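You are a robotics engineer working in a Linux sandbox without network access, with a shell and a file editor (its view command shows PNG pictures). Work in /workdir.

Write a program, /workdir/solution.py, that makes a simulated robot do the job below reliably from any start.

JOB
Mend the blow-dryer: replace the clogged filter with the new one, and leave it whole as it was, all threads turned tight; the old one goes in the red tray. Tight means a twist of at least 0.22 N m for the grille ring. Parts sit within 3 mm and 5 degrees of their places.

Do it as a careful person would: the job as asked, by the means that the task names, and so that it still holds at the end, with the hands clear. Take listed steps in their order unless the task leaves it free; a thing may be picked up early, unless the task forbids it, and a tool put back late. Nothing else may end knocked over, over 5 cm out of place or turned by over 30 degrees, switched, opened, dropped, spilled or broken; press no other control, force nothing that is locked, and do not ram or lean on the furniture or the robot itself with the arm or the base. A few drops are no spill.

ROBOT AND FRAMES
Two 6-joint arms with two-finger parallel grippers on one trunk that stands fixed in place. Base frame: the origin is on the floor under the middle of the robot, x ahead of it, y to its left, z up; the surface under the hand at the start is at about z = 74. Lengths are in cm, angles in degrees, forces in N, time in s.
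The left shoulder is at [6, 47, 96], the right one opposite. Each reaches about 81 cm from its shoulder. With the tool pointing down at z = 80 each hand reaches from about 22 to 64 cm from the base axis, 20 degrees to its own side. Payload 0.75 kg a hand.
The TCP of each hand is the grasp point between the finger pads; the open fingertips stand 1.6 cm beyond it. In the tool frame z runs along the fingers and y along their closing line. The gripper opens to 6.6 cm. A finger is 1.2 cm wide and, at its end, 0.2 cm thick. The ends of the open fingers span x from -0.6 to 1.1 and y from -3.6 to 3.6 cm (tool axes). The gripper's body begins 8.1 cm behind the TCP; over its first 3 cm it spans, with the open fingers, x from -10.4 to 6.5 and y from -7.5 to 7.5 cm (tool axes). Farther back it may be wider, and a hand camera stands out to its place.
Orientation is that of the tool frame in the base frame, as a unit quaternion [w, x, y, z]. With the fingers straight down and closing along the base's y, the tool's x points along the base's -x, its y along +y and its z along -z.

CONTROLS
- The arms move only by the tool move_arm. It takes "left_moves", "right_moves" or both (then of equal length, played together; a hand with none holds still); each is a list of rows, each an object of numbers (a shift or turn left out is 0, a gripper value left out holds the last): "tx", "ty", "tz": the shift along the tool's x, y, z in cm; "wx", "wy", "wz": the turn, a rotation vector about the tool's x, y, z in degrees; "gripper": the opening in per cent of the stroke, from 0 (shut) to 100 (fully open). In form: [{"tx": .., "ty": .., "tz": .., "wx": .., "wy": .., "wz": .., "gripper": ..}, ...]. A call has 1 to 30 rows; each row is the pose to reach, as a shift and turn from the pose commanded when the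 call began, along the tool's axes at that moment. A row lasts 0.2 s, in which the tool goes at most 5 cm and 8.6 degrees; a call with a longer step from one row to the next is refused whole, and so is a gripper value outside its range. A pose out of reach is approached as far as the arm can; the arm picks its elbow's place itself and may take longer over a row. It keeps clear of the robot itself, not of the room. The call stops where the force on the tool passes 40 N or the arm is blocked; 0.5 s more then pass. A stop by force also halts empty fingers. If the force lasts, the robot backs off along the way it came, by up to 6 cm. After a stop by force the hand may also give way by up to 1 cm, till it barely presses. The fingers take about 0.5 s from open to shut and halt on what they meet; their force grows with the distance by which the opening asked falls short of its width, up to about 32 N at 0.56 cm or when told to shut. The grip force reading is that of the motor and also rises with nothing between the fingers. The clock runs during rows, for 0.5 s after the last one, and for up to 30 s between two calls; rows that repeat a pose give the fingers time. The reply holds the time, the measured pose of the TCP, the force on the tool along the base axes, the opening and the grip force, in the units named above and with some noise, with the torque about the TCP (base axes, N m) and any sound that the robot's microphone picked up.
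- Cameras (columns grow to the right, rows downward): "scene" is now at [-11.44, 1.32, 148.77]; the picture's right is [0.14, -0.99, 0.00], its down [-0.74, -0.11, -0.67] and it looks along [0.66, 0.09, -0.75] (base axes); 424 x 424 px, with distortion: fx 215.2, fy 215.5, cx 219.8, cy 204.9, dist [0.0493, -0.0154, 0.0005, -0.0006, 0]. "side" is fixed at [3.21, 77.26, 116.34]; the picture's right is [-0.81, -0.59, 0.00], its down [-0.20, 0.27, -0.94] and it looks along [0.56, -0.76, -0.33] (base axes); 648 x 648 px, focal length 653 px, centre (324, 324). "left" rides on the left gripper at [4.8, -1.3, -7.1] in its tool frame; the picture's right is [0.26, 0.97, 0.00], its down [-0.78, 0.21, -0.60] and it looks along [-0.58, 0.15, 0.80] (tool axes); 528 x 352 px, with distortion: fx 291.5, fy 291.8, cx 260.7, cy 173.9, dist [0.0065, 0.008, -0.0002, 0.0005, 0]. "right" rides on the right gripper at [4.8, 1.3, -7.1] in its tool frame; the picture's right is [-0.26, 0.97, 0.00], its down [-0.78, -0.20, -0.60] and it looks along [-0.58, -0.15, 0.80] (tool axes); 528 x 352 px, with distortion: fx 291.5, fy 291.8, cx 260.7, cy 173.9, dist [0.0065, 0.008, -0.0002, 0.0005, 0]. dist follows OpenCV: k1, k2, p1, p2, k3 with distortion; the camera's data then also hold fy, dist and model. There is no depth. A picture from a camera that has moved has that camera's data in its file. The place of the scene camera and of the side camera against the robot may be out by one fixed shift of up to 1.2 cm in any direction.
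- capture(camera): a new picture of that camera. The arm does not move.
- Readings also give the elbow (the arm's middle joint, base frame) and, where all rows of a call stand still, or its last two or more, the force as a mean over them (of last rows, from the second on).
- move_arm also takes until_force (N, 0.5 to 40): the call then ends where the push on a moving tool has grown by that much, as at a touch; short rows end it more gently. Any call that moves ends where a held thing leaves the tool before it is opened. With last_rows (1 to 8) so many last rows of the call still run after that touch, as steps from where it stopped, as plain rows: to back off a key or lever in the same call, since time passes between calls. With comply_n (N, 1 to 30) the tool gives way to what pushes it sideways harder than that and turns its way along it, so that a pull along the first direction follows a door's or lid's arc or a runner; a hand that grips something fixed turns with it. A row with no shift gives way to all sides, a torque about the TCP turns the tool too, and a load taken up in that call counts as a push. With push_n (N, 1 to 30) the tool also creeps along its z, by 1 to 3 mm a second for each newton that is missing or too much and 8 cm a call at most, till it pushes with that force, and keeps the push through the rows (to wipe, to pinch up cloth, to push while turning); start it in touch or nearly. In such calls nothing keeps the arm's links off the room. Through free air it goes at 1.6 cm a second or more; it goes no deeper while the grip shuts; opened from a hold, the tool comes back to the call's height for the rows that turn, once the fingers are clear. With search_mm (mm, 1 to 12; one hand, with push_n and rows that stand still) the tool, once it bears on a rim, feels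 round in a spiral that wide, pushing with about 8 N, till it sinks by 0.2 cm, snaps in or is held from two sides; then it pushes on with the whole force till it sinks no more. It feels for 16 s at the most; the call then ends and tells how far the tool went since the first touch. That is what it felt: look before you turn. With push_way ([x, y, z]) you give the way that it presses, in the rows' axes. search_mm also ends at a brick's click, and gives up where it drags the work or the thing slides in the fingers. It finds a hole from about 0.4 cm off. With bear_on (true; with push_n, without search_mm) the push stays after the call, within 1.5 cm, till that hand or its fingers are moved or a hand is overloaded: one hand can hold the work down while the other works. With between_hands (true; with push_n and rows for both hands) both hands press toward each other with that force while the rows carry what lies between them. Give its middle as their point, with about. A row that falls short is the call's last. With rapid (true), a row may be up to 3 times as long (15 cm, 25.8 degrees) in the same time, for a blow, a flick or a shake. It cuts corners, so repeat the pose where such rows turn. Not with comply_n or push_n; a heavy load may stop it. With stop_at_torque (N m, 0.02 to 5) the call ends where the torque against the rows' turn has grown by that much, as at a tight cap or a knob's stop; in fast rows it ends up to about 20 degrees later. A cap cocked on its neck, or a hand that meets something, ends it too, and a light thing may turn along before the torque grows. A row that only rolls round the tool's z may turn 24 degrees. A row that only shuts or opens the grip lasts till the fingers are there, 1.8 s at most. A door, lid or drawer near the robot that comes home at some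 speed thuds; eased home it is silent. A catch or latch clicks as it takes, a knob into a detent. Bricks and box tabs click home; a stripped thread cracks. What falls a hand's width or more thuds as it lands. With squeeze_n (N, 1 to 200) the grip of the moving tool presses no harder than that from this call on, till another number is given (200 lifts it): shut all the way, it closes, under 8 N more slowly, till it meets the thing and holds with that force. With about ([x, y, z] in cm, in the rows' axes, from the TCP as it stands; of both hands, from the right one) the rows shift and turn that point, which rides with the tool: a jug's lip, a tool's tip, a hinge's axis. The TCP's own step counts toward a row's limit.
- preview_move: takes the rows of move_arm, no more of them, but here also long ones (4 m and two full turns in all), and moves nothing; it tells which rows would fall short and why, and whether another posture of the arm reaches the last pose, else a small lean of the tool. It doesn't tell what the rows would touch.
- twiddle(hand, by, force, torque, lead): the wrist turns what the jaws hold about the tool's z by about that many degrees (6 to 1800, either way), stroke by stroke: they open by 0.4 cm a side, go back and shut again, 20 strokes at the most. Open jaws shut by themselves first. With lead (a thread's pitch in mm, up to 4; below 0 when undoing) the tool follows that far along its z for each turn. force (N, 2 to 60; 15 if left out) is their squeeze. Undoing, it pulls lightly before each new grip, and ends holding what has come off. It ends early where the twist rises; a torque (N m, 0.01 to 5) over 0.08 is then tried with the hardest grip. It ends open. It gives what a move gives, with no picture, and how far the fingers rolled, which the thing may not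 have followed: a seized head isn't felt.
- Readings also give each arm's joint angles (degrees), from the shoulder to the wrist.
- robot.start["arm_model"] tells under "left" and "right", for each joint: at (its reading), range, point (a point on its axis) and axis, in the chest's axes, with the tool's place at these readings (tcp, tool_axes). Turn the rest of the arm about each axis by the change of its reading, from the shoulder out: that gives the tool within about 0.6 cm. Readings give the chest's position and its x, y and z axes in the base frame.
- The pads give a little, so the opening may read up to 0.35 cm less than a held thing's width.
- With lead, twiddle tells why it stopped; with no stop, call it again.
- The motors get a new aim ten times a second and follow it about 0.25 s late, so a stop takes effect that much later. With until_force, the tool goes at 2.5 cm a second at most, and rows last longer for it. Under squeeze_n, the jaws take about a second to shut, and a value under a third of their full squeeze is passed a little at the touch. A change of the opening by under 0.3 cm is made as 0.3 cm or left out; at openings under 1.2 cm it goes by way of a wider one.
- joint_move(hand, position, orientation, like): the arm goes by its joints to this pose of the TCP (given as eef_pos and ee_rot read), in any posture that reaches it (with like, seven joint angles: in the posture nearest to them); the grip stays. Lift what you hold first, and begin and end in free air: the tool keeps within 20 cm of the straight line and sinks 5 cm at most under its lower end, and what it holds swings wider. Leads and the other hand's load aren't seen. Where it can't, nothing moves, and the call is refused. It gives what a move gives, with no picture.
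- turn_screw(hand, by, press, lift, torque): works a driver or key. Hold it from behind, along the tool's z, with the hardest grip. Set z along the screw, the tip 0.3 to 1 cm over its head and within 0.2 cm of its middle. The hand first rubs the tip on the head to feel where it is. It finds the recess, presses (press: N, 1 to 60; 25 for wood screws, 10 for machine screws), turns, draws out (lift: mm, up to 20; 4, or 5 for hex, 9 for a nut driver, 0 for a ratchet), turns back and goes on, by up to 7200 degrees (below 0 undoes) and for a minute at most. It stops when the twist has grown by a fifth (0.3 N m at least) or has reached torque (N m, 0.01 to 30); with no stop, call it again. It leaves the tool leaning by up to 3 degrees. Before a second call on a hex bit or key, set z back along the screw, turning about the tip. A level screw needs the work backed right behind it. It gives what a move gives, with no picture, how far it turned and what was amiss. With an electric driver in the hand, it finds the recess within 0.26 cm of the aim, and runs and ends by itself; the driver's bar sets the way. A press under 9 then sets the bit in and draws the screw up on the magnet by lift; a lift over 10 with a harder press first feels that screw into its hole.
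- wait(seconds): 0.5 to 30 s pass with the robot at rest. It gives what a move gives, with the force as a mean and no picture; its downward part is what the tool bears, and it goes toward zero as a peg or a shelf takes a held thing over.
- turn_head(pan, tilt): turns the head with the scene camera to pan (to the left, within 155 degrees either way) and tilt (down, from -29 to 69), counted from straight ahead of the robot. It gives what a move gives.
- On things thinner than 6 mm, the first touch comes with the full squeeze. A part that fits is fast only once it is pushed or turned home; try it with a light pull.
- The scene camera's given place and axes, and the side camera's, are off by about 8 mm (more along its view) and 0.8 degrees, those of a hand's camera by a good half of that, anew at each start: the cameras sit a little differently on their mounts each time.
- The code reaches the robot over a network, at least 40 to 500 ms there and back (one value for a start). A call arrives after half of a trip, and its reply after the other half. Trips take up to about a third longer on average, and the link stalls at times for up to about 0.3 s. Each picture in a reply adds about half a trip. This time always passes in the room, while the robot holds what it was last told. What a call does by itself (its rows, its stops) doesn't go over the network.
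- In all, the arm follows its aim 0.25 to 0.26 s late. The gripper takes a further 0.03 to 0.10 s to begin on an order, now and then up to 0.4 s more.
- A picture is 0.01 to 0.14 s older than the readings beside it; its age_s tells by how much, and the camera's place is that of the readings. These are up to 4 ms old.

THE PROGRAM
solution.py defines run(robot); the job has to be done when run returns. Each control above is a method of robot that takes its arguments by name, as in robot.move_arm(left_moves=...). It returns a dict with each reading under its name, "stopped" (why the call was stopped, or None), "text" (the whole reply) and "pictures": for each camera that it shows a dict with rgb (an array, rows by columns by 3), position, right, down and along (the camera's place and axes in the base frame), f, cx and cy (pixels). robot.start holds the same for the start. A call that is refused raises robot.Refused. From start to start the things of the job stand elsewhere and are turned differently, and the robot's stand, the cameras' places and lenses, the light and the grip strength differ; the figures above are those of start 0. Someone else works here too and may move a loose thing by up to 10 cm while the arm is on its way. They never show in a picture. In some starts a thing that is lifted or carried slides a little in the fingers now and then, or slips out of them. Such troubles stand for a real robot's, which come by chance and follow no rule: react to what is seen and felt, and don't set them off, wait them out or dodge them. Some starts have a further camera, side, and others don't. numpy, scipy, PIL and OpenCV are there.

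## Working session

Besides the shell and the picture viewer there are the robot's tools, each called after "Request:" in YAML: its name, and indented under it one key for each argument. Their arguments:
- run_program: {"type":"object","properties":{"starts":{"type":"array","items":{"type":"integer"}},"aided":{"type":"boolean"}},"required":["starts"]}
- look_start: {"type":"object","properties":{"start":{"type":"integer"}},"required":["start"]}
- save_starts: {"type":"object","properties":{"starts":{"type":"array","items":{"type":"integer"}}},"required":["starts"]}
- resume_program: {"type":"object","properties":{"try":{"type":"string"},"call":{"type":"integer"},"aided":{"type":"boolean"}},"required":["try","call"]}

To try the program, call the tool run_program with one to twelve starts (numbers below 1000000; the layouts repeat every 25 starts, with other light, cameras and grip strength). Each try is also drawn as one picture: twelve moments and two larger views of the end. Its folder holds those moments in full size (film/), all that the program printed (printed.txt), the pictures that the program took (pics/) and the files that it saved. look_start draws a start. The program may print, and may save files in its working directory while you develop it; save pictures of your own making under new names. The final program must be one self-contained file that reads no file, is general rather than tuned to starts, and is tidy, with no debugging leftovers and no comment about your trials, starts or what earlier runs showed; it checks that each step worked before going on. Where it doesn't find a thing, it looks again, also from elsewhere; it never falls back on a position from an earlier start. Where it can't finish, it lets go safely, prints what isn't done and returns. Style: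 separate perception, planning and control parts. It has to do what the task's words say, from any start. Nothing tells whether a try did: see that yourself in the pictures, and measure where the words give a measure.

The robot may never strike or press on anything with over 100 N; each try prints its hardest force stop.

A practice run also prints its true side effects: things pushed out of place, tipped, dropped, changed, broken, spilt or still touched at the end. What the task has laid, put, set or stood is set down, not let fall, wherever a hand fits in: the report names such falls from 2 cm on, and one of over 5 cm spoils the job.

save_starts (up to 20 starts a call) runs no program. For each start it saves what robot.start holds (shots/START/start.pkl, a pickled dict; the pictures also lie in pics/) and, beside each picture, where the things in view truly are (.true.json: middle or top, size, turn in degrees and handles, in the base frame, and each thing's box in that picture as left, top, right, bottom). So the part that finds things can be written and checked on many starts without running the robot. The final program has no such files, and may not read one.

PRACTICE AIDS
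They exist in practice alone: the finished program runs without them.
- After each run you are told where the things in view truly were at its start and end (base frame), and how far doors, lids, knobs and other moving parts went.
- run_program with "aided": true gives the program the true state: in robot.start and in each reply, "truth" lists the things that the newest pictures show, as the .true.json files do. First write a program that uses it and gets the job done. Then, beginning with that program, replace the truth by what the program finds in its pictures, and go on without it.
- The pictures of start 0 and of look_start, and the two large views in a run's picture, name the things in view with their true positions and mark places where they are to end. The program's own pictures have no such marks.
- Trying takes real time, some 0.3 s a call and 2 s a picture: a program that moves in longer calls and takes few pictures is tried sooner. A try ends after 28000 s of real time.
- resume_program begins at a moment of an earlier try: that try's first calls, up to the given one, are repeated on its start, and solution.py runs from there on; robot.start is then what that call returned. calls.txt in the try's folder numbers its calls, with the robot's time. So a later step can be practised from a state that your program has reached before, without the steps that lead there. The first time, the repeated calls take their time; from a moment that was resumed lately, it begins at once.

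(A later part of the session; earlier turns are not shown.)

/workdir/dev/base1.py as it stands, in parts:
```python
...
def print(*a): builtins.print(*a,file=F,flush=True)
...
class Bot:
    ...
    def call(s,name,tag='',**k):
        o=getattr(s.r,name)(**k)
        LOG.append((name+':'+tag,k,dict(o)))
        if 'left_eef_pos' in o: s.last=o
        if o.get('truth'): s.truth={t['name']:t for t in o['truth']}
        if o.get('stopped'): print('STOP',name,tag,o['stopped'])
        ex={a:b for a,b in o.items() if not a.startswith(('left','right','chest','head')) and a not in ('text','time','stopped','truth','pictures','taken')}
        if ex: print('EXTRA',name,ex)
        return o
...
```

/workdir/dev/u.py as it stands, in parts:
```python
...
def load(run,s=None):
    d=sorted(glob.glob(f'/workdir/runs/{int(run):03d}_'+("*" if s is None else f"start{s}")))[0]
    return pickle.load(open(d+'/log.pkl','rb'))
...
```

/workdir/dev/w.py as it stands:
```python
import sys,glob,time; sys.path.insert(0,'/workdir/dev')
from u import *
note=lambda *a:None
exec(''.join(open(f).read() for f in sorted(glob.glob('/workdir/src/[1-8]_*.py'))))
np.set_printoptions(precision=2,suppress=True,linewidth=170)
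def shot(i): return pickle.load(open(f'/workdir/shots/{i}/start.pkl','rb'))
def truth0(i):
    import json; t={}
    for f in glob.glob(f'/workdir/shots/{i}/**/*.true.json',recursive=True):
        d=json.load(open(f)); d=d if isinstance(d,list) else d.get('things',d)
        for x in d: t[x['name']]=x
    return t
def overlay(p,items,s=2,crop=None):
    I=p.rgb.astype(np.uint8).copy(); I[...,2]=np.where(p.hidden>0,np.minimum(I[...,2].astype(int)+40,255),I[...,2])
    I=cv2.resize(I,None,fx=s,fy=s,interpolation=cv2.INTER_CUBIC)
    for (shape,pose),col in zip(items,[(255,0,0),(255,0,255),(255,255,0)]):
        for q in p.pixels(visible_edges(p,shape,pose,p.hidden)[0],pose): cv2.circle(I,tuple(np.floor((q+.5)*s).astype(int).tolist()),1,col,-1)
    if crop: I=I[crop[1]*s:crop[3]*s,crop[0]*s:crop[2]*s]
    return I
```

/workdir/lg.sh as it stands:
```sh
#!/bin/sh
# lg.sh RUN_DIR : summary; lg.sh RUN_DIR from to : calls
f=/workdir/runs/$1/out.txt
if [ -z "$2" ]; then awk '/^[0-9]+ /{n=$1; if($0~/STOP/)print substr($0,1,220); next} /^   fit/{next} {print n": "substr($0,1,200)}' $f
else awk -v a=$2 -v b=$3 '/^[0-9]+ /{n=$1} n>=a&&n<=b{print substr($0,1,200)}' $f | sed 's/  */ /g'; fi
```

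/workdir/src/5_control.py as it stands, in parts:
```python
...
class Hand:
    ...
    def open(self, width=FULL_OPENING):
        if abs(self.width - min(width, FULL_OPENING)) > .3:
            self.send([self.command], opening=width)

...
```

View /workdir/runs/017_start4/film.png

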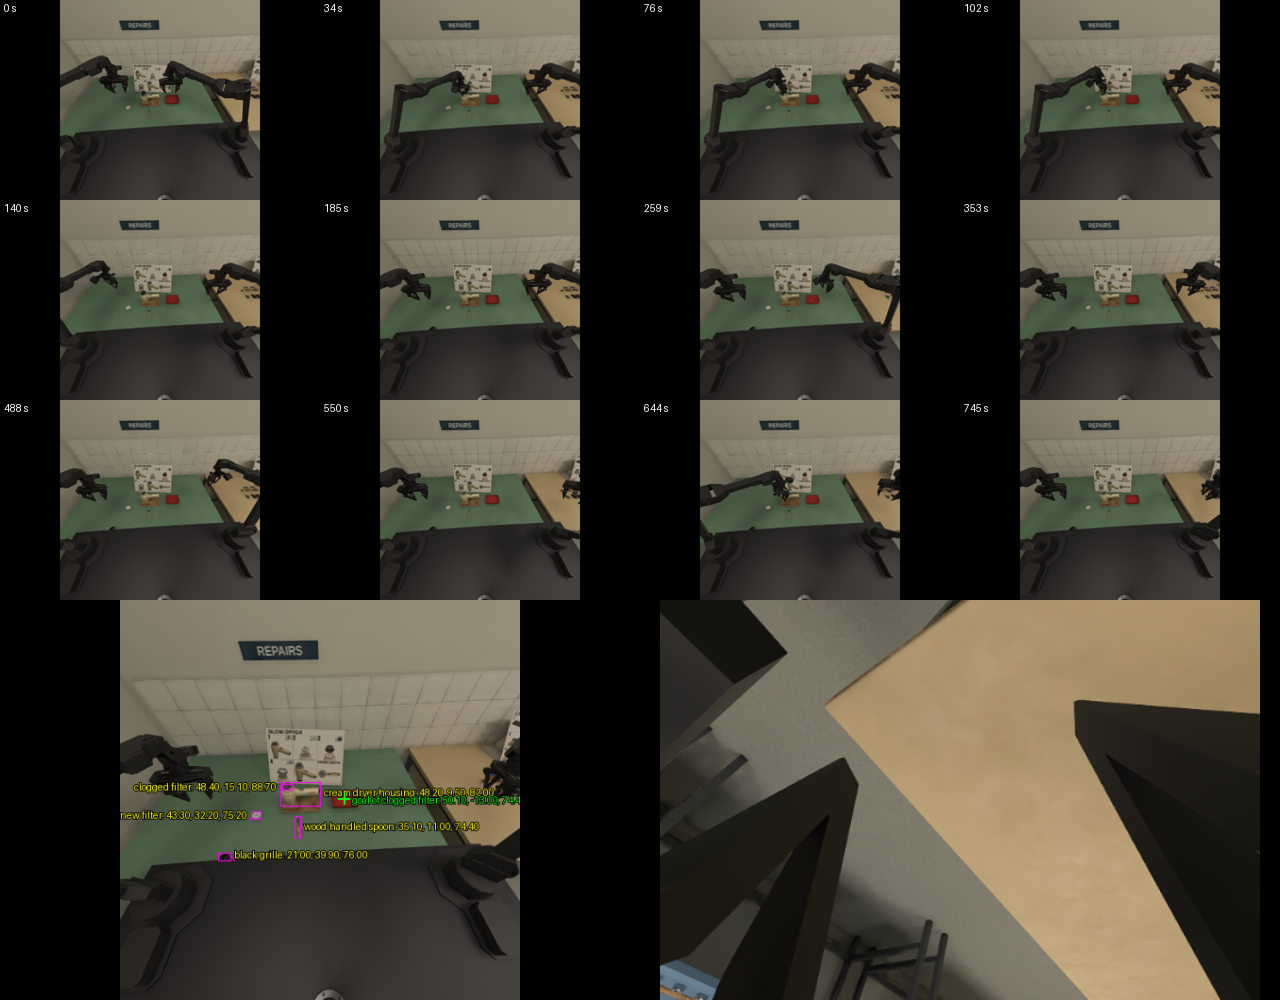

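```bash
cd /workdir/dev && cat > l2.py <<'EOF'
from w import *
L=pickle.load(open('/workdir/runs/017_start4/log.pkl','rb'))
print(L[0][2]['arm_model']['right']['range'])
for i,(n,k,o) in enumerate(L):
    if i>109 and k and ('right_moves' in k or k.get('hand')=='right'):
        print(i,n.split(':')[0],'>'.join(n.split('>')[-4:-2]),len(k.get('right_moves',[])),o['right_eef_pos'],o['right_joint angles'],o['stopped'] or '',{a:b for a,b in o.items() if not a.startswith(('left','right','chest','head')) and a not in ('text','time','stopped','truth','pictures','taken')} or '')
EOF
python l2.py | cut -c1-260 | head -90
```

```text
[[-175.0, 175.0], [-104.0, 70.0], [0.0, 0.0], [2.0, 178.0], [-175.0, 175.0], [-105.0, 126.0], [-175.0, 175.0]]
153 move_arm survey>cruise 9 [42.59, -21.59, 96.34] [34.8, 19.4, 0.0, 82.1, 0.0, 79.7, -0.2]  
155 move_arm survey>cruise 6 [42.56, -21.36, 96.71] [35.1, 19.6, 0.0, 81.1, -0.1, 80.7, -75.0]  
157 move_arm find>go 21 [19.59, -19.24, 83.67] [64.0, 7.7, 0.0, 127.5, -0.1, 45.3, -131.0]  
159 move_arm survey>cruise 13 [42.79, -21.41, 96.73] [34.9, 19.5, 0.0, 81.1, -0.3, 80.2, -150.2]  
161 move_arm survey>cruise 13 [42.9, -21.38, 96.82] [34.8, 19.6, 0.0, 80.9, -0.1, 80.3, 75.2]  
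163 move_arm survey>cruise 6 [43.0, -21.22, 96.91] [34.8, 19.6, 0.0, 80.8, 0.1, 79.8, 150.0]  
165 move_arm survey>cruise 14 [50.11, -39.08, 96.91] [10.1, 19.3, 0.0, 81.2, 0.2, 80.3, 0.4]  
167 move_arm survey>cruise 6 [50.12, -39.37, 96.9] [9.8, 19.4, 0.0, 81.1, -0.1, 80.5, -74.7]  
169 move_arm stand_by>cruise 12 [31.77, -37.71, 102.12] [19.9, -15.4, 0.0, 113.8, -0.1, 81.7, 20.1]  
173 move_arm survey>cruise 15 [50.23, -39.29, 97.2] [9.9, 19.1, 0.0, 81.0, -0.1, 80.1, -149.9]  
175 move_arm survey>cruise 13 [50.4, -39.38, 97.14] [9.7, 19.5, 0.0, 80.4, 0.1, 80.5, 74.6]  
177 move_arm survey>cruise 6 [50.49, -39.34, 97.14] [9.7, 19.5, 0.0, 80.4, 0.2, 80.2, 149.7]  
179 move_arm find>go 30 [17.99, -20.91, 85.41] [65.4, 1.7, 0.0, 131.3, -0.1, 47.3, 82.9]  
180 move_arm find>go 1 [17.96, -20.93, 85.34] [65.4, 1.8, 0.0, 131.3, -0.1, 47.2, 82.9]  
182 move_arm survey>cruise 15 [37.54, -18.77, 97.72] [41.9, 14.7, 0.0, 86.5, -0.2, 80.2, 4.6]  
184 move_arm stand_by>cruise 11 [29.15, -44.62, 103.41] [6.6, -23.5, 0.0, 118.3, -0.8, 85.6, 24.5]  
188 move_arm survey>cruise 29 [37.51, -18.64, 97.79] [42.1, 14.6, 0.0, 86.5, -0.3, 80.0, -70.6]  
190 move_arm survey>cruise 15 [37.33, -18.58, 97.63] [42.3, 14.7, 0.0, 86.7, -0.2, 80.0, -146.0]  
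192 move_arm survey>cruise 17 [37.5, -18.23, 97.55] [42.5, 15.2, 0.0, 86.1, -0.2, 79.7, 79.6]  
194 move_arm survey>cruise 10 [37.29, -18.12, 97.48] [42.6, 15.2, 0.0, 86.3, 0.2, 79.8, 154.4]  
196 move_arm stand_by>cruise 15 [29.22, -44.84, 103.7] [5.9, -23.7, 0.0, 117.8, -0.7, 85.9, 22.4]  
199 move_arm stand_by>cruise 6 [29.86, -44.42, 103.24] [6.7, -21.7, 0.0, 117.2, -0.7, 85.4, 22.5]  
203 move_arm stand_by>cruise 6 [30.09, -44.27, 103.25] [7.1, -21.5, 0.0, 117.0, -0.7, 85.0, 22.1]  
205 move_arm stand_by>cruise 6 [30.18, -44.28, 103.21] [7.0, -21.6, 0.0, 117.1, -0.7, 84.6, 21.9]  
208 move_arm stand_by>cruise 6 [30.34, -44.09, 103.17] [7.2, -21.3, 0.0, 117.0, -0.5, 84.3, 21.7]  
211 move_arm stand_by>cruise 6 [30.61, -44.02, 103.25] [7.4, -20.9, 0.0, 116.5, -0.6, 84.2, 21.5]  
214 move_arm stand_by>cruise 6 [30.54, -43.72, 103.29] [8.1, -21.0, 0.0, 116.5, -0.5, 84.3, 21.5]  
217 move_arm stand_by>cruise 6 [30.81, -43.57, 103.4] [8.2, -20.6, 0.0, 116.0, -0.5, 84.1, 21.3]  
220 move_arm stand_by>cruise 6 [30.96, -43.45, 103.28] [8.5, -20.4, 0.0, 116.0, -0.5, 83.7, 21.2]  
223 move_arm stand_by>cruise 6 [31.34, -43.46, 103.26] [8.4, -19.8, 0.0, 115.6, -0.6, 83.4, 20.5]  
226 move_arm stand_by>cruise 6 [31.39, -43.34, 103.38] [8.6, -19.8, 0.0, 115.3, -0.5, 83.5, 20.1]  
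229 move_arm stand_by>cruise 5 [31.51, -43.23, 103.46] [8.8, -20.0, 0.0, 115.3, -0.6, 83.0, 20.0]  
232 move_arm stand_by>cruise 5 [31.64, -43.06, 103.39] [9.2, -19.6, 0.0, 115.1, -0.6, 83.0, 20.6]  
235 move_arm stand_by>cruise 5 [31.82, -42.85, 103.31] [9.6, -19.5, 0.0, 115.2, -0.6, 82.3, 20.8]  
238 move_arm stand_by>cruise 5 [32.01, -42.96, 103.25] [9.2, -19.3, 0.0, 115.1, -0.5, 81.9, 20.4]  
241 move_arm stand_by>cruise 5 [32.52, -42.61, 103.17] [9.9, -18.3, 0.0, 114.5, -0.6, 81.5, 20.4]  
244 move_arm stand_by>cruise 5 [32.48, -42.44, 103.27] [10.3, -18.4, 0.0, 114.4, -0.8, 81.6, 20.5]  
247 move_arm stand_by>cruise 5 [32.32, -42.37, 103.33] [10.6, -18.5, 0.0, 114.4, -0.8, 81.9, 20.6]  
250 move_arm stand_by>cruise 5 [32.46, -42.22, 103.07] [10.6, -17.9, 0.0, 114.3, -0.5, 81.8, 20.4]  
254 move_arm survey>cruise 12 [45.0, -28.36, 96.11] [25.4, 17.1, 0.0, 86.1, 0.3, 78.3, 0.0]  
256 move_arm survey>cruise 12 [45.06, -28.54, 96.06] [25.6, 17.3, 0.0, 85.9, -0.7, 78.5, -74.6]  
258 move_arm stand_by>cruise 16 [29.32, -44.36, 103.47] [6.6, -23.3, 0.0, 117.9, -0.2, 85.5, 23.4]  
262 move_arm survey>cruise 28 [45.0, -27.93, 95.89] [25.9, 17.6, 0.0, 85.7, 0.3, 78.2, -149.7]  
264 move_arm survey>cruise 16 [44.91, -28.15, 95.83] [26.2, 17.6, 0.0, 85.9, -0.7, 78.5, 78.2]  
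266 move_arm survey>cruise 9 [44.94, -27.64, 95.88] [26.3, 18.2, 0.0, 85.0, 0.4, 79.0, 152.6]  
268 move_arm survey>cruise 17 [48.23, -51.85, 96.23] [-6.0, 16.1, 0.0, 87.3, -1.1, 78.7, -2.5]  
270 move_arm survey>cruise 16 [48.63, -47.7, 95.99] [-0.9, 16.6, 0.0, 87.1, -0.1, 78.5, -77.2]  
272 move_arm survey>cruise 12 [48.49, -47.45, 96.05] [-0.5, 16.5, 0.0, 87.1, -0.2, 78.9, -151.7]  
274 move_arm survey>cruise 15 [48.6, -47.29, 95.99] [-0.4, 16.7, 0.0, 86.9, 0.0, 78.9, 75.3]  
276 move_arm survey>cruise 9 [48.64, -47.06, 95.82] [-0.1, 17.0, 0.0, 86.8, 0.1, 78.9, 150.4]  
278 move_arm find>go 30 [21.26, -29.02, 84.72] [48.5, -2.8, 0.0, 139.0, 1.7, 48.6, 96.1]  
279 move_arm find>go 3 [21.17, -28.98, 84.61] [48.8, -2.6, 0.0, 139.0, 1.8, 48.6, 96.0]  
281 move_arm survey>cruise 24 [39.14, -37.23, 94.72] [17.0, 8.0, 0.0, 102.5, -1.1, 80.0, 10.6]  
283 move_arm survey>cruise 29 [39.17, -37.17, 94.58] [17.0, 8.4, 0.0, 102.3, -0.9, 80.0, -64.4]  
285 move_arm survey>cruise 29 [39.32, -37.01, 94.53] [17.1, 8.7, 0.0, 102.0, -0.8, 79.9, -140.1]  
287 move_arm survey>cruise 26 [39.57, -36.62, 94.58] [17.5, 9.1, 0.0, 101.3, -0.5, 80.1, 87.4]  
289 move_arm survey>cruise 20 [39.47, -36.52, 94.25] [17.7, 9.1, 0.0, 101.9, -0.5, 79.2, 161.9]  
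291 move_arm stand_by>cruise 19 [16.44, -53.05, 106.27] [-21.1, -41.4, 0.0, 124.6, -5.6, 104.0, 24.7]  
295 move_arm stand_by>cruise 23 [21.56, -56.19, 105.62] [-24.0, -32.8, 0.0, 120.8, -5.9, 94.2, 21.6]  
299 move_arm stand_by>cruise 20 [21.83, -56.01, 105.66] [-23.4, -32.8, 0.0, 120.7, -5.7, 93.8, 22.0]  
301 move_arm stand_by>cruise 20 [22.13, -55.97, 105.74] [-22.9, -32.3, 0.0, 120.3, -5.7, 93.8, 22.0]  
304 move_arm stand_by>cruise 20 [22.4, -55.97, 105.47] [-23.0, -32.2, 0.0, 120.7, -5.3, 92.8, 21.5]  
307 move_arm stand_by>cruise 20 [22.76, -55.84, 105.5] [-22.5, -31.7, 0.0, 120.3, -5.1, 92.7, 21.6]  
310 move_arm stand_by>cruise 20 [22.81, -55.7, 105.5] [-22.3, -31.8, 0.0, 120.3, -4.8, 92.6, 21.6]  
313 move_arm stand_by>cruise 19 [23.11, -55.78, 105.28] [-22.2, -31.3, 0.0, 120.4, -4.8, 91.9, 21.5]  
316 move_arm stand_by>cruise 18 [23.4, -55.74, 105.54] [-21.9, -31.1, 0.0, 119.8, -4.6, 91.8, 21.2]  
319 move_arm stand_by>cruise 18 [23.84, -55.48, 105.31] [-21.1, -30.8, 0.0, 120.1, -4.3, 90.9, 21.8]  
322 move_arm stand_by>cruise 18 [24.04, -55.55, 105.27] [-21.1, -30.2, 0.0, 119.7, -4.2, 90.9, 21.3]  
325 move_arm stand_by>cruise 18 [24.25, -55.29, 105.27] [-20.4, -30.3, 0.0, 119.7, -4.1, 90.6, 21.8]  
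328 move_arm stand_by>cruise 18 [24.44, -55.24, 105.03] [-20.1, -29.9, 0.0, 120.0, -4.0, 90.0, 21.7]  
331 move_arm stand_by>cruise 18 [24.83, -55.2, 105.2] [-20.1, -29.6, 0.0, 119.4, -3.5, 89.9, 21.4]  
334 move_arm stand_by>cruise 16 [24.92, -55.14, 104.97] [-19.9, -29.7, 0.0, 119.9, -3.5, 89.2, 21.1]  
337 move_arm stand_by>cruise 16 [25.3, -54.93, 104.78] [-19.1, -29.0, 0.0, 119.8, -3.3, 88.8, 21.8]  
340 move_arm stand_by>cruise 16 [25.34, -54.89, 104.57] [-19.4, -28.9, 0.0, 120.1, -3.0, 88.4, 21.0]  
343 move_arm stand_by>cruise 16 [25.44, -54.59, 104.56] [-18.6, -28.8, 0.0, 120.0, -2.9, 88.5, 21.3]  
346 move_arm stand_by>cruise 16 [25.71, -54.58, 104.59] [-18.4, -28.7, 0.0, 119.9, -2.7, 88.0, 21.0]  
350 move_arm survey>cruise 23 [40.16, -48.58, 93.88] [-3.0, 7.4, 0.0, 105.0, 0.7, 77.2, 1.6]  
353 move_arm survey>cruise 30 [39.88, -49.59, 93.56] [-2.7, 7.7, 0.0, 105.3, -3.0, 77.2, -73.0]  
356 move_arm survey>cruise 30 [39.95, -49.44, 93.55] [-2.6, 8.0, 0.0, 105.0, -2.8, 77.5, -148.5]  
359 move_arm survey>cruise 29 [40.15, -49.56, 93.37] [-2.7, 8.2, 0.0, 105.0, -2.7, 77.0, 82.7]  
361 move_arm survey>cruise 22 [40.08, -49.07, 93.47] [-2.1, 8.3, 0.0, 104.7, -2.4, 77.7, 157.8]  
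363 move_arm survey>cruise 25 [35.5, -69.54, 95.38] [-35.7, 4.1, 0.0, 105.8, -3.4, 67.8, -6.7]  
365 move_arm survey>cruise 30 [25.15, -71.06, 97.03] [-48.5, -3.0, 0.0, 111.4, -4.8, 77.9, -67.6]  
366 move_arm survey>cruise 7 [32.98, -67.44, 95.51] [-35.4, 4.4, 0.0, 105.5, -3.0, 77.7, -81.5]  
368 move_arm survey>cruise 30 [25.34, -70.04, 97.06] [-48.0, -2.7, 0.0, 111.1, -3.1, 80.0, -142.1]  
369 move_arm survey>cruise 7 [32.4, -68.25, 95.51] [-35.3, 4.7, 0.0, 105.2, -6.2, 78.2, -156.2]  
371 move_arm survey>cruise 30 [24.81, -73.82, 97.39] [-52.9, -4.2, 0.0, 111.7, -3.6, 71.4, 41.7]  
372 move_arm survey>cruise 6 [32.98, -67.03, 95.31] [-35.2, 4.5, 0.0, 105.7, -2.4, 78.0, 74.3]  
```

```bash
cd /workdir && ./lg.sh 017_start21 190 240 | cut -c1-130 | awk '/^ fit/{ if ($7+0<0.45) next} {print}' | head -90
```

```text
190 304 find>open 1 [48.9 19.88 93.56] q6 31.7 w 6.6 Fz -2.0 Tz 0.0 ne[48.2, 20.1, 88.7]y-122t1 bl[48.4, 20.1, 89.4]y-98t1 
 fit 142 pic 191 best_fit 3 0.81 [48.19 19.96 88.05] tilt[-0.3 1.7] d [ 0.03 -0.02 -0.03]
 fit 143 pic 191 track_dryer 4 0.81 [48.13 19.95 88.69] tilt[-0.6 1.1] d [-0.05 -0.04 0. ]
seated? [ 0.08 0.02 -0.03] tilt[0.3 0.6]
192 309 find>go 17 [22.48 31.44 84.39] q6 89.1 w 6.6 Fz -1.6 Tz 0.02 
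 fit 144 pic 193 best_fit 1 0.65 [24.24 33.59 74.28] tilt[1.6 1. ] d [-0.01 0.09 0.28]
 fit 145 pic 193 best_fit 1 0.63 [24.25 33.6 74.26] tilt[1.9 1.3] d [-0. 0.1 0.26]
 fit 158 pic 193 best_fit 1 0.76 [24.39 33.72 75.3 ] tilt[1.9 0.5] d [ 0.14 0.22 -0.1 ]
seated? [-23.45 13.97 -13.3 ] tilt[ 2.5 -0.6]
194 315 grasp>go 15 [27.16 33.64 77.39] q6 11.4 w 6.6 Fz 3.0 Tz -0.02 gr[24.5, 34.0, 74.7]y-50t180 
 fit 159 pic 195 best_fit 1 0.52 [24.36 33.72 73.69] tilt[-6.7 6.9] d [-0.14 -0.03 -0.31]
 fit 160 pic 195 best_fit 1 0.54 [24.31 33.72 73.67] tilt[-7. 9.6] d [-0.19 -0.03 -0.33]
 fit 173 pic 195 best_fit 1 0.69 [24.45 33.93 75.26] tilt[-1.3 -0.1] d [-0.05 0.18 -0.14]
196 318 grasp>settle 2 [26.42 33.95 76.41] q6 10.7 w 6.6 Fz 2.2 Tz -0.06 gr[24.5, 34.0, 74.7]y-50t180 
197 319 grasp>settle 2 [25.43 33.89 75.32] q6 10.2 w 6.6 Fz 2.4 Tz -0.04 gr[24.5, 34.0, 74.7]y-50t180 
 fit 174 pic 198 best_fit 1 0.54 [24.51 33.87 73.97] tilt[-2.9 2.5] d [ 0.01 -0.13 -0.03]
 fit 175 pic 198 best_fit 1 0.56 [24.5 33.86 73.97] tilt[-3.2 2.7] d [ 0. -0.14 -0.03]
 fit 188 pic 198 best_fit 1 0.65 [24.48 33.86 75.31] tilt[ 1.9 -2.5] d [-0.02 -0.14 -0.09]
199 323 grasp>take 1 [25.32 33.88 75.26] q6 10.2 w 5.92 Fz 0.4 Tz -0.06 gr[24.5, 34.0, 74.7]y-50t180 
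200 325 pick_up>pick_up 7 [25.27 33.99 78.14] q6 11.4 w 5.92 Fz -4.3 Tz 0.04 gr[24.5, 34.1, 77.6]y-51t180 
 fit 189 pic 201 best_fit 1 0.68 [24.39 33.98 78.22] tilt[ 1.9 -1.9] d [-0.03 -0.02 0.05]
 fit 190 pic 201 best_fit 1 0.67 [24.39 33.98 78.22] tilt[ 2.2 -1.8] d [-0.03 -0.02 0.05]
203 332 hover>go 24 [30.44 55.34 82.33] q6 -156.0 w 5.92 Fz 2.5 Tz 0.02 gr[30.6, 54.4, 81.6]y-170t91 
 fit 191 pic 204 best_fit 1 0.75 [30.43 55.46 81.45] tilt[-87.8 -15.5] d [ 0.01 -0.02 0.03]
 fit 192 pic 204 best_fit 1 0.76 [30.43 55.46 81.45] tilt[-87.8 -15.5] d [ 0.01 -0.02 0.03]
205 334 set_aside>set_down 4 [30.53 55.48 79.1 ] q6 -160.8 w 5.92 Fz 2.9 Tz -0.05 gr[30.7, 54.5, 78.4]y-170t88 
206 335 feel_down>trim 1 [30.42 55.47 78.7 ] q6 -161.3 w 5.92 Fz 2.4 Tz -0.07 gr[30.6, 54.5, 78.1]y-170t88 
207 336 feel_down>trim 1 [30.36 55.45 78.24] q6 -161.5 w 5.92 Fz 3.5 Tz -0.08 gr[30.6, 54.5, 77.6]y-170t88 
208 337 feel_down>trim 1 [30.4 55.41 77.87] q6 -161.4 w 5.92 Fz 2.0 Tz -0.08 gr[30.6, 54.4, 77.3]y-170t88 
209 338 feel_down>trim 1 [30.37 55.4 77.63] q6 -161.4 w 5.92 Fz 8.3 Tz -0.03 gr[30.6, 54.4, 77.0]y-169t88 
210 340 set_down>release 3 [30.38 55.44 77.65] q6 -161.4 w 6.6 Fz -0.5 Tz 0.07 gr[30.3, 54.2, 77.0]y-167t90 
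211 342 set_down>back_off 7 [29.43 60.2 81.23] q6 -156.4 w 6.6 Fz -3.3 Tz 0.08 
212 346 find>go 19 [27.37 55.5 84.18] q6 -21.4 w 6.6 Fz -1.9 Tz 0.05 
214 350 stand_by>cruise 12 [ 31.9 37.65 101.86] q6 19.7 w 6.6 Fz -2.5 Tz -0.04 
216 354 find>go 12 [29.63 55.96 84.01] q6 -20.7 w 6.6 Fz 2.4 Tz 0.01 
218 358 survey>cruise 18 [42.84 21.27 97.03] q6 -0.1 w 6.6 Fz -1.3 Tz -0.02 
220 361 survey>cruise 6 [42.98 21.17 97.22] q6 74.8 w 6.6 Fz -0.1 Tz 0.0 
222 366 find>go 21 [25.62 58.71 84.04] q6 -31.0 w 6.6 Fz 3.1 Tz 0.02 
 fit 193 pic 223 best_fit 1 0.46 [62.75 42.62 73.97] tilt[-0.4 0. ] d [-0. 0.12 -0.03]
seated? [ 14.95 22.81 -13.78] tilt[ 0.2 -1.1]
224 372 grasp>go 17 [62.52 42.69 78.02] q6 -15.2 w 6.6 Fz 3.5 Tz -0.03 
SETBACK the ring was not where it had been seen
226 374 attempt>back_off 5 [62.39 42.68 80.88] q6 -15.2 w 6.6 Fz -3.0 Tz 0.02 
227 376 find>go 6 [59.66 42.7 83.23] q6 4.4 w 6.6 Fz -0.9 Tz -0.01 
229 380 stand_by>cruise 16 [ 32.01 37.66 102.4 ] q6 19.8 w 6.6 Fz 1.1 Tz -0.02 
231 384 find>go 12 [30.08 55.93 84.15] q6 -19.9 w 6.6 Fz 3.1 Tz 0.05 
233 389 survey>cruise 18 [42.86 21.2 96.99] q6 0.0 w 6.6 Fz -2.0 Tz -0.01 
235 391 survey>cruise 6 [42.87 21.21 97.32] q6 74.8 w 6.6 Fz -0.1 Tz -0.01 
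237 396 find>go 21 [25.74 59.1 84.03] q6 -31.5 w 6.6 Fz 2.3 Tz 0.01 
 fit 218 pic 238 best_fit 1 0.46 [30.23 54.34 76.02] tilt[83.3 -2. ] d [-0.59 1. -0.98]
 fit 220 pic 238 best_fit 1 0.46 [30.09 54.69 77.48] tilt[-74.6 -26.5] d [-0.08 1.35 0.48]
seated? [-17.75 34.9 -10.77] tilt[-74.3 -26.6]
239 403 grasp>go 21 [31.39 51.1 79.51] q6 -19.9 w 6.6 Fz 3.2 Tz 0.08 gr[30.5, 54.3, 77.0]y-169t90 
SETBACK the ring was not where it had been seen
```

```bash
cd /workdir/dev && python - <<'EOF'
from w import *
L=pickle.load(open('/workdir/runs/017_start4/log.pkl','rb'))
for i in (179,182,281): print(i,L[i][2]['text'][:900].replace('\n',' | '),'\n')
print(L[2][2]['text'][:400])
for i,(n,k,o) in enumerate(L[:14]): print(i,n,o.get('left_eef_pos'))
EOF
cd ..; ./lg.sh 017_start4 0 12 | cut -c1-150; ./lg.sh 017_start4 81 104 | cut -c1-170
```

```text
179 time: 303.3 | left_eef_pos: [30.74, 40.21, 103.12] | left_ee_rot: [0.023, -0.059, 0.998, 0.007] | left_contact_force: [2.4, -0.8, 0.4] | left_wrist_torque: [-0.02, -0.04, 0.0] | left_gripper_width: 6.58 | left_grasp_force: 0.0 | left_joint angles: [16.6, -20.6, 0.0, 116.5, -1.7, 81.9, 23.6] | left_elbow: [1.21, 48.39, 126.2] | right_eef_pos: [17.99, -20.91, 85.41] | right_ee_rot: [0.001, 0.153, 0.988, -0.002] | right_contact_force: [-0.3, 0.5, 2.1] | right_wrist_torque: [-0.11, 0.05, 0.0] | right_gripper_width: 6.6 | right_grasp_force: 0.2 | right_joint angles: [65.4, 1.7, 0.0, 131.3, -0.1, 47.3, 82.9] | right_elbow: [8.81, -40.8, 125.8] | right hand out of reach, approached as far as the arm can: row 26 (row 26: the arm would meet the robot's body; short by 0.6 cm and 2.0 degrees) | right joints allow a turn about the tool's z of: [90.0, -10.0] | chest position: [-0.0, -0.0, 96.0] | chest axes: [[1.0, 0.0, 0.0], [0.0, 1.0, 0. 

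182 time: 307.9 | left_eef_pos: [30.73, 40.25, 103.14] | left_ee_rot: [0.023, -0.059, 0.998, 0.007] | left_contact_force: [0.9, -0.6, 0.4] | left_wrist_torque: [0.0, -0.06, 0.02] | left_gripper_width: 6.58 | left_grasp_force: 0.0 | left_joint angles: [16.6, -20.6, 0.0, 116.5, -1.7, 81.9, 23.6] | left_elbow: [1.21, 48.39, 126.2] | right_eef_pos: [37.54, -18.77, 97.72] | right_ee_rot: [-0.01, -0.321, 0.947, -0.006] | right_contact_force: [-3.6, -4.3, -1.7] | right_wrist_torque: [0.11, -0.05, -0.02] | right_gripper_width: 6.6 | right_grasp_force: 0.0 | right_joint angles: [41.9, 14.7, 0.0, 86.5, -0.2, 80.2, 4.6] | right_elbow: [15.9, -38.1, 123.51] | right joints allow a turn about the tool's z of: [170.0, -180.0] | chest position: [-0.0, -0.0, 96.0] | chest axes: [[1.0, 0.0, 0.0], [0.0, 1.0, 0.0], [0.0, 0.0, 1.0]] | head pan, tilt: [-2.9, 48.5] 

281 time: 500.4 | left_eef_pos: [31.02, 39.5, 103.15] | left_ee_rot: [0.023, -0.038, 0.999, 0.007] | left_contact_force: [1.0, -0.5, -1.2] | left_wrist_torque: [-0.04, -0.02, 0.01] | left_gripper_width: 6.58 | left_grasp_force: 0.1 | left_joint angles: [18.0, -19.6, 0.0, 115.7, -1.7, 81.7, 22.5] | left_elbow: [1.7, 48.39, 126.28] | right_eef_pos: [39.14, -37.23, 94.72] | right_ee_rot: [-0.086, -0.058, 0.994, -0.031] | right_contact_force: [-5.0, -0.7, -0.3] | right_wrist_torque: [0.05, -0.13, 0.0] | right_gripper_width: 6.6 | right_grasp_force: 0.1 | right_joint angles: [17.0, 8.0, 0.0, 102.5, -1.1, 80.0, 10.6] | right_elbow: [15.6, -44.1, 124.89] | right joints allow a turn about the tool's z of: [160.0, -180.0] | chest position: [-0.0, -0.0, 96.0] | chest axes: [[1.0, 0.0, 0.0], [0.0, 1.0, 0.0], [0.0, 0.0, 1.0]] | head pan, tilt: [-2.9, 48.5] 

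time: 3.1
left_eef_pos: [31.82, 37.65, 102.22]
left_ee_rot: [0.008, 0.002, 1.0, -0.005]
left_contact_force: [2.6, -0.8, 1.8]
left_wrist_torque: [0.0, 0.03, 0.05]
left_gripper_width: 6.6
left_grasp_force: 0.0
left_joint angles: [19.8, -16.0, 0.0, 114.2, 0.2, 80.8, 19.5]
left_elbow: [3.61, 47.88, 126.5]
right_eef_pos: [34.51, -8.0, 102.99]
right_ee_rot: [-0.003, -0.001, 1.0, -0.006]
right_contact_fo
0 start [33.09, 25.65, 107.34]
1 move_arm:find_dryer>survey>stand_by>cruise>move>play [31.81, 37.51, 102.24]
2 joint_move:find_dryer>survey>stand_by>cruise>move>anchor [31.82, 37.65, 102.22]
3 move_arm:find_dryer>survey>stand_by>cruise>move>play [31.79, 37.69, 102.18]
4 joint_move:find_dryer>survey>stand_by>cruise>move>anchor [31.78, 37.7, 102.17]
5 capture:find_dryer>survey>look None
6 move_arm:find_dryer>go>move>play [40.93, 15.68, 97.29]
7 capture:find_dryer>look>look None
8 move_arm:find_dryer>survey>cruise>move>play [42.64, 21.07, 96.73]
9 capture:find_dryer>survey>look>look None
10 move_arm:find_dryer>go>move>play [42.45, 15.42, 97.45]
11 capture:find_dryer>look>look None
12 move_arm:find_dryer>go>move>play [44.8, 15.11, 94.41]
13 capture:find_dryer>look>look None
calibrate left 0.9605263157894737
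calibrate right 0.9868421052631579
STEP find the dryer
1 2 stand_by>cruise 7 [ 31.81 37.51 102.24] q6 19.7 w 6.6 Fz 3.0 Tz 0.0 
anchor True [ 0.06 0.79 0.06 0.23 -0.1 -0.1 ]
3 6 stand_by>cruise 12 [ 31.81 -37.61 102.33] q6 19.1 w 6.6 Fz 1.5 Tz 0.02 
anchor True [-0.09 0.69 -0.03 0.13 0.12 -0.12]
rough 0.9354839 [46.25 15.5 88.5 ] tilt[0. 0.]
6 11 find_dryer>go 13 [40.93 15.68 97.29] q6 41.9 w 6.6 Fz -1.4 Tz 0.0 
 fit 0 pic 7 track_dryer 10 0.45 [48.23 14.98 88.63] tilt[ 0.4 -1.1] d [ 1.98 -0.52 0.13]
8 13 survey>cruise 6 [42.64 21.07 96.73] q6 0.0 w 6.6 Fz 1.6 Tz 0.04 
rough 0.58967745 [47.5 15.25 88.5 ] tilt[0. 0.]
10 16 find_dryer>go 9 [42.45 15.42 97.45] q6 41.0 w 6.6 Fz -1.7 Tz -0.03 
 fit 1 pic 11 track_dryer 10 0.77 [48.2 14.94 88.64] tilt[ 0.5 -2.3] d [ 0.7 -0.31 0.14]
12 19 find_dryer>go 7 [44.8 15.11 94.41] q6 40.2 w 6.6 Fz -1.1 Tz 0.0 
 fit 2 pic 13 track_dryer 10 0.66 [47.99 14.84 88.42] tilt[-0.1 0.1] d [ 0.11 -0.04 -0.02]
STEP unscrew the ring
81 147 find>go 17 [35.48 12.33 84.13] q6 51.2 w 6.6 Fz 0.6 Tz 0.0 
 fit 30 pic 82 best_fit 1 0.00 [65.5 25. 74. ] tilt[0. 0.] d [0. 0. 0.]
 fit 31 pic 82 best_fit 1 0.00 [65.5 25. 74. ] tilt[0. 0.] d [0. 0. 0.]
 fit 32 pic 82 best_fit 1 0.00 [64.8 25. 77. ] tilt[ 0. 90.] d [0. 0. 0.]
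 fit 33 pic 82 best_fit 1 0.26 [64.57 25.48 77.33] tilt[-46.8 75.4] d [-0.34 0.81 0.33]
 fit 34 pic 82 best_fit 1 0.30 [64.49 25.49 77.53] tilt[ 70.5 -51.3] d [-0.68 1.08 0.53]
 fit 35 pic 82 best_fit 1 0.00 [65.21 25.29 77.81] tilt[-76.9 -24.4] d [-0.29 0.99 0.81]
 fit 36 pic 82 best_fit 1 0.64 [65.56 25.03 76.91] tilt[76.6 37.5] d [-0.26 0.62 -0.09]
 fit 37 pic 82 best_fit 1 0.00 [65.57 25.66 77.3 ] tilt[-62.1 -61.6] d [-0.52 0.98 0.3 ]
 fit 38 pic 82 best_fit 1 0.00 [66.2 25. 77. ] tilt[ -0. -90.] d [0. 0. 0.]
 fit 39 pic 82 best_fit 1 0.28 [65.81 26.19 77.6 ] tilt[-42.7 77.2] d [-0.27 0.87 0.6 ]
 fit 40 pic 82 best_fit 1 0.31 [65.37 26.57 77.77] tilt[-69.7 47.9] d [-0.46 0.98 0.77]
 fit 41 pic 82 best_fit 1 0.00 [65.57 26.69 77.09] tilt[-76.8 -3.9] d [0.07 0.99 0.09]
 fit 42 pic 82 best_fit 1 0.00 [65.17 25.59 77. ] tilt[77.9 45. ] d [0. 0. 0.]
 fit 43 pic 82 best_fit 1 0.00 [64.91 25.32 77. ] tilt[45. 77.9] d [0. 0. 0.]
 fit 44 pic 82 best_fit 1 0.00 [65.5 25. 75.4] tilt[ 0. -0.] d [0. 0. 0.]
STEP take off the grille
83 152 find>go 13 [48.17 14.87 94.04] q6 37.8 w 6.6 Fz 2.4 Tz -0.01 bl[48.3, 15.0, 89.4]y-90t1 cl[48.3, 15.0, 88.7]y-90t1 
 fit 45 pic 84 best_fit 3 0.71 [48.23 14.79 88.04] tilt[-0.6 2.2] d [-0.01 -0. -0.07]
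 fit 46 pic 84 track_dryer 4 0.78 [48.23 14.79 88.69] tilt[-0.2 1.2] d [-0.04 -0.01 -0.02]
85 153 grasp>go 1 [48.62 14.77 93.76] q6 37.6 w 6.6 Fz -1.3 Tz 0.03 bl[48.3, 15.0, 89.4]y-90t1 cl[48.3, 15.0, 88.7]y-90t1 
86 154 grasp>open 1 [48.81 14.66 93.84] q6 37.6 w 5.8 Fz -1.7 Tz 0.01 bl[48.3, 15.0, 89.4]y-90t1 cl[48.3, 15.0, 88.7]y-90t1 
 fit 47 pic 87 best_fit 3 0.69 [48.2 14.8 88.06] tilt[0.1 1.7] d [-0.02 0.01 -0.03]
 fit 48 pic 87 track_dryer 4 0.86 [48.1 14.74 88.65] tilt[ 0.8 -0.7] d [-0.13 -0.04 -0.04]
88 156 grasp>settle 2 [48.6 14.88 92.38] q6 37.6 w 5.8 Fz 0.9 Tz 0.0 bl[48.3, 15.0, 89.4]y-90t1 cl[48.3, 15.0, 88.7]y-90t1 
89 157 grasp>settle 2 [48.66 14.85 91.58] q6 37.7 w 5.8 Fz 1.7 Tz 0.02 bl[48.3, 15.0, 89.4]y-90t1 cl[48.3, 15.0, 88.7]y-90t1 
90 158 settle>trim 1 [48.51 14.83 90.96] q6 38.0 w 5.8 Fz 1.8 Tz 0.02 bl[48.3, 15.0, 89.4]y-90t1 cl[48.3, 15.0, 88.7]y-90t1 
 fit 49 pic 91 best_fit 3 0.75 [48.22 14.79 88.05] tilt[-0.6 1.7] d [ 0.11 0.03 -0. ]
 fit 50 pic 91 track_dryer 4 0.65 [48.07 14.72 88.65] tilt[ 1.2 -1.6] d [-0.02 -0.03 -0.01]
92 159 grasp>take 1 [48.43 14.76 90.69] q6 38.0 w 4.46 Fz 0.6 Tz 0.01 bl[48.3, 15.3, 89.4]y-90t1 cl[48.3, 15.1, 88.7]y-90t1 
93 161 take>release 3 [48.52 14.86 90.91] q6 37.9 w 5.9 Fz 0.1 Tz -0.02 bl[48.4, 15.1, 89.4]y-90t1 cl[48.4, 15.1, 88.7]y-90t1 
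SETBACK the fingers missed the grille
94 162 attempt>back_off 5 [48.49 14.81 94.65] q6 37.9 w 5.9 Fz -4.3 Tz -0.02 bl[48.4, 15.1, 89.4]y-90t1 cl[48.4, 15.1, 88.7]y-90t1 
95 163 find>open 1 [48.51 14.79 94.91] q6 37.9 w 6.6 Fz -1.2 Tz 0.01 bl[48.4, 15.1, 89.4]y-90t1 
 fit 51 pic 96 best_fit 3 0.71 [48.26 14.87 88.07] tilt[0.5 1. ] d [0.17 0.14 0.03]
 fit 52 pic 96 track_dryer 4 0.85 [48.13 14.74 88.65] tilt[ 0.8 -0.8] d [0.06 0.02 0. ]
97 165 grasp>go 1 [48.56 14.78 93.91] q6 37.7 w 6.6 Fz 1.3 Tz 0.06 bl[48.4, 15.1, 89.4]y-90t1 cl[48.4, 15.1, 88.7]y-90t1 
98 166 grasp>open 1 [48.57 14.81 93.67] q6 37.7 w 5.8 Fz 1.4 Tz -0.01 bl[48.4, 15.1, 89.4]y-90t1 cl[48.4, 15.1, 88.7]y-90t1 
 fit 53 pic 99 best_fit 3 0.72 [48.28 14.85 88.07] tilt[0.3 0.6] d [0.13 0.1 0.02]
 fit 54 pic 99 track_dryer 4 0.85 [48.14 14.73 88.65] tilt[ 0.6 -0.8] d [ 0.01 -0.01 0. ]
100 167 grasp>settle 1 [48.67 14.82 92.65] q6 37.7 w 5.8 Fz 2.8 Tz 0.03 bl[48.4, 15.1, 89.4]y-90t1 cl[48.4, 15.1, 88.7]y-90t1 
101 168 grasp>settle 2 [48.58 14.88 91.11] q6 37.7 w 5.8 Fz 2.0 Tz 0.02 bl[48.4, 15.1, 89.4]y-90t1 cl[48.4, 15.1, 88.7]y-90t1 
 fit 55 pic 102 best_fit 3 0.69 [48.28 14.87 88.08] tilt[-0.6 1.7] d [0.13 0.14 0.03]
 fit 56 pic 102 track_dryer 4 0.63 [48.14 14.75 88.66] tilt[ 0.6 -1.2] d [0. 0.02 0.01]
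103 170 grasp>take 1 [48.63 14.87 91. ] q6 37.6 w 3.88 Fz 6.9 Tz -0.03 bl[48.4, 15.1, 89.4]y-90t1 cl[48.4, 15.1, 88.7]y-90t1 
104 172 pick_up>pick_up 7 [48.76 14.8 93.78] q6 37.6 w 3.88 Fz -3.6 Tz 0.03 bl[48.5, 15.0, 92.2]y-90t1 cl[48.4, 15.1, 88.7]y-90t1 
 fit 57 pic 105 best_fit 3 0.72 [48.39 14.78 90.9 ] tilt[-0.7 1.5] d [-0. -0.01 0.01]
 fit 58 pic 105 best_fit 3 0.72 [48.39 14.78 90.9 ] tilt[-0.9 1.6] d [-0.01 -0.01 0.01]
DEV DROP grille ((-2.3, 2), 6.8, 0)
```

```bash
cd /workdir && grep -l "out of reach" runs/*/out.txt; grep -h "held thing left" runs/01[0-6]*/out.txt | cut -c1-140; grep -c "out of reach" runs/01[3-7]*/out.txt
```

```text
45 101 hover>go 21 [32.63 16.84 82.25] q6 48.1 w 4.9 Fz 1.8 Tz 0.02  STOP stopped in row 21 (left hand): the held thing left the tool; the c
48 115 turn_ring>roll 30 [49.64 16.75 90.47] q6 -84.7 w 0.0 Fz -0.3 Tz 0.01 bl[46.9, 14.5, 89.5]y-87t6 gr[47.0, 14.5, 89.1]y127t6 cl[47.0, 1
75 163 hover>go 21 [30.47  2.31 82.13] q6 80.4 w 0.0 Fz 1.1 Tz 0.05  STOP stopped in row 19 (left hand): the held thing left the tool; the c
335 522 hover>go 20 [ 33.56 -11.14  84.32] q6 35.8 w 0.0 Fz 1.6 Tz 0.02  STOP stopped in row 18 (right hand): the held thing left the tool; 
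42 104 hover>go 20 [33.37 26.53 86.71] q6 38.8 w 0.0 Fz 0.7 Tz 0.0  STOP stopped in row 16 (left hand): the held thing left the tool; the co
runs/013_start1/out.txt:0
runs/014_start0/out.txt:0
runs/014_start12/out.txt:0
runs/014_start20/out.txt:0
runs/014_start9/out.txt:0
runs/015_start10/out.txt:0
runs/015_start12/out.txt:0
runs/015_start16/out.txt:0
runs/015_start20/out.txt:0
runs/016_start13/out.txt:0
runs/016_start15/out.txt:0
runs/016_start19/out.txt:0
runs/016_start6/out.txt:0
runs/017_start2/out.txt:0
runs/017_start21/out.txt:0
runs/017_start4/out.txt:0
```

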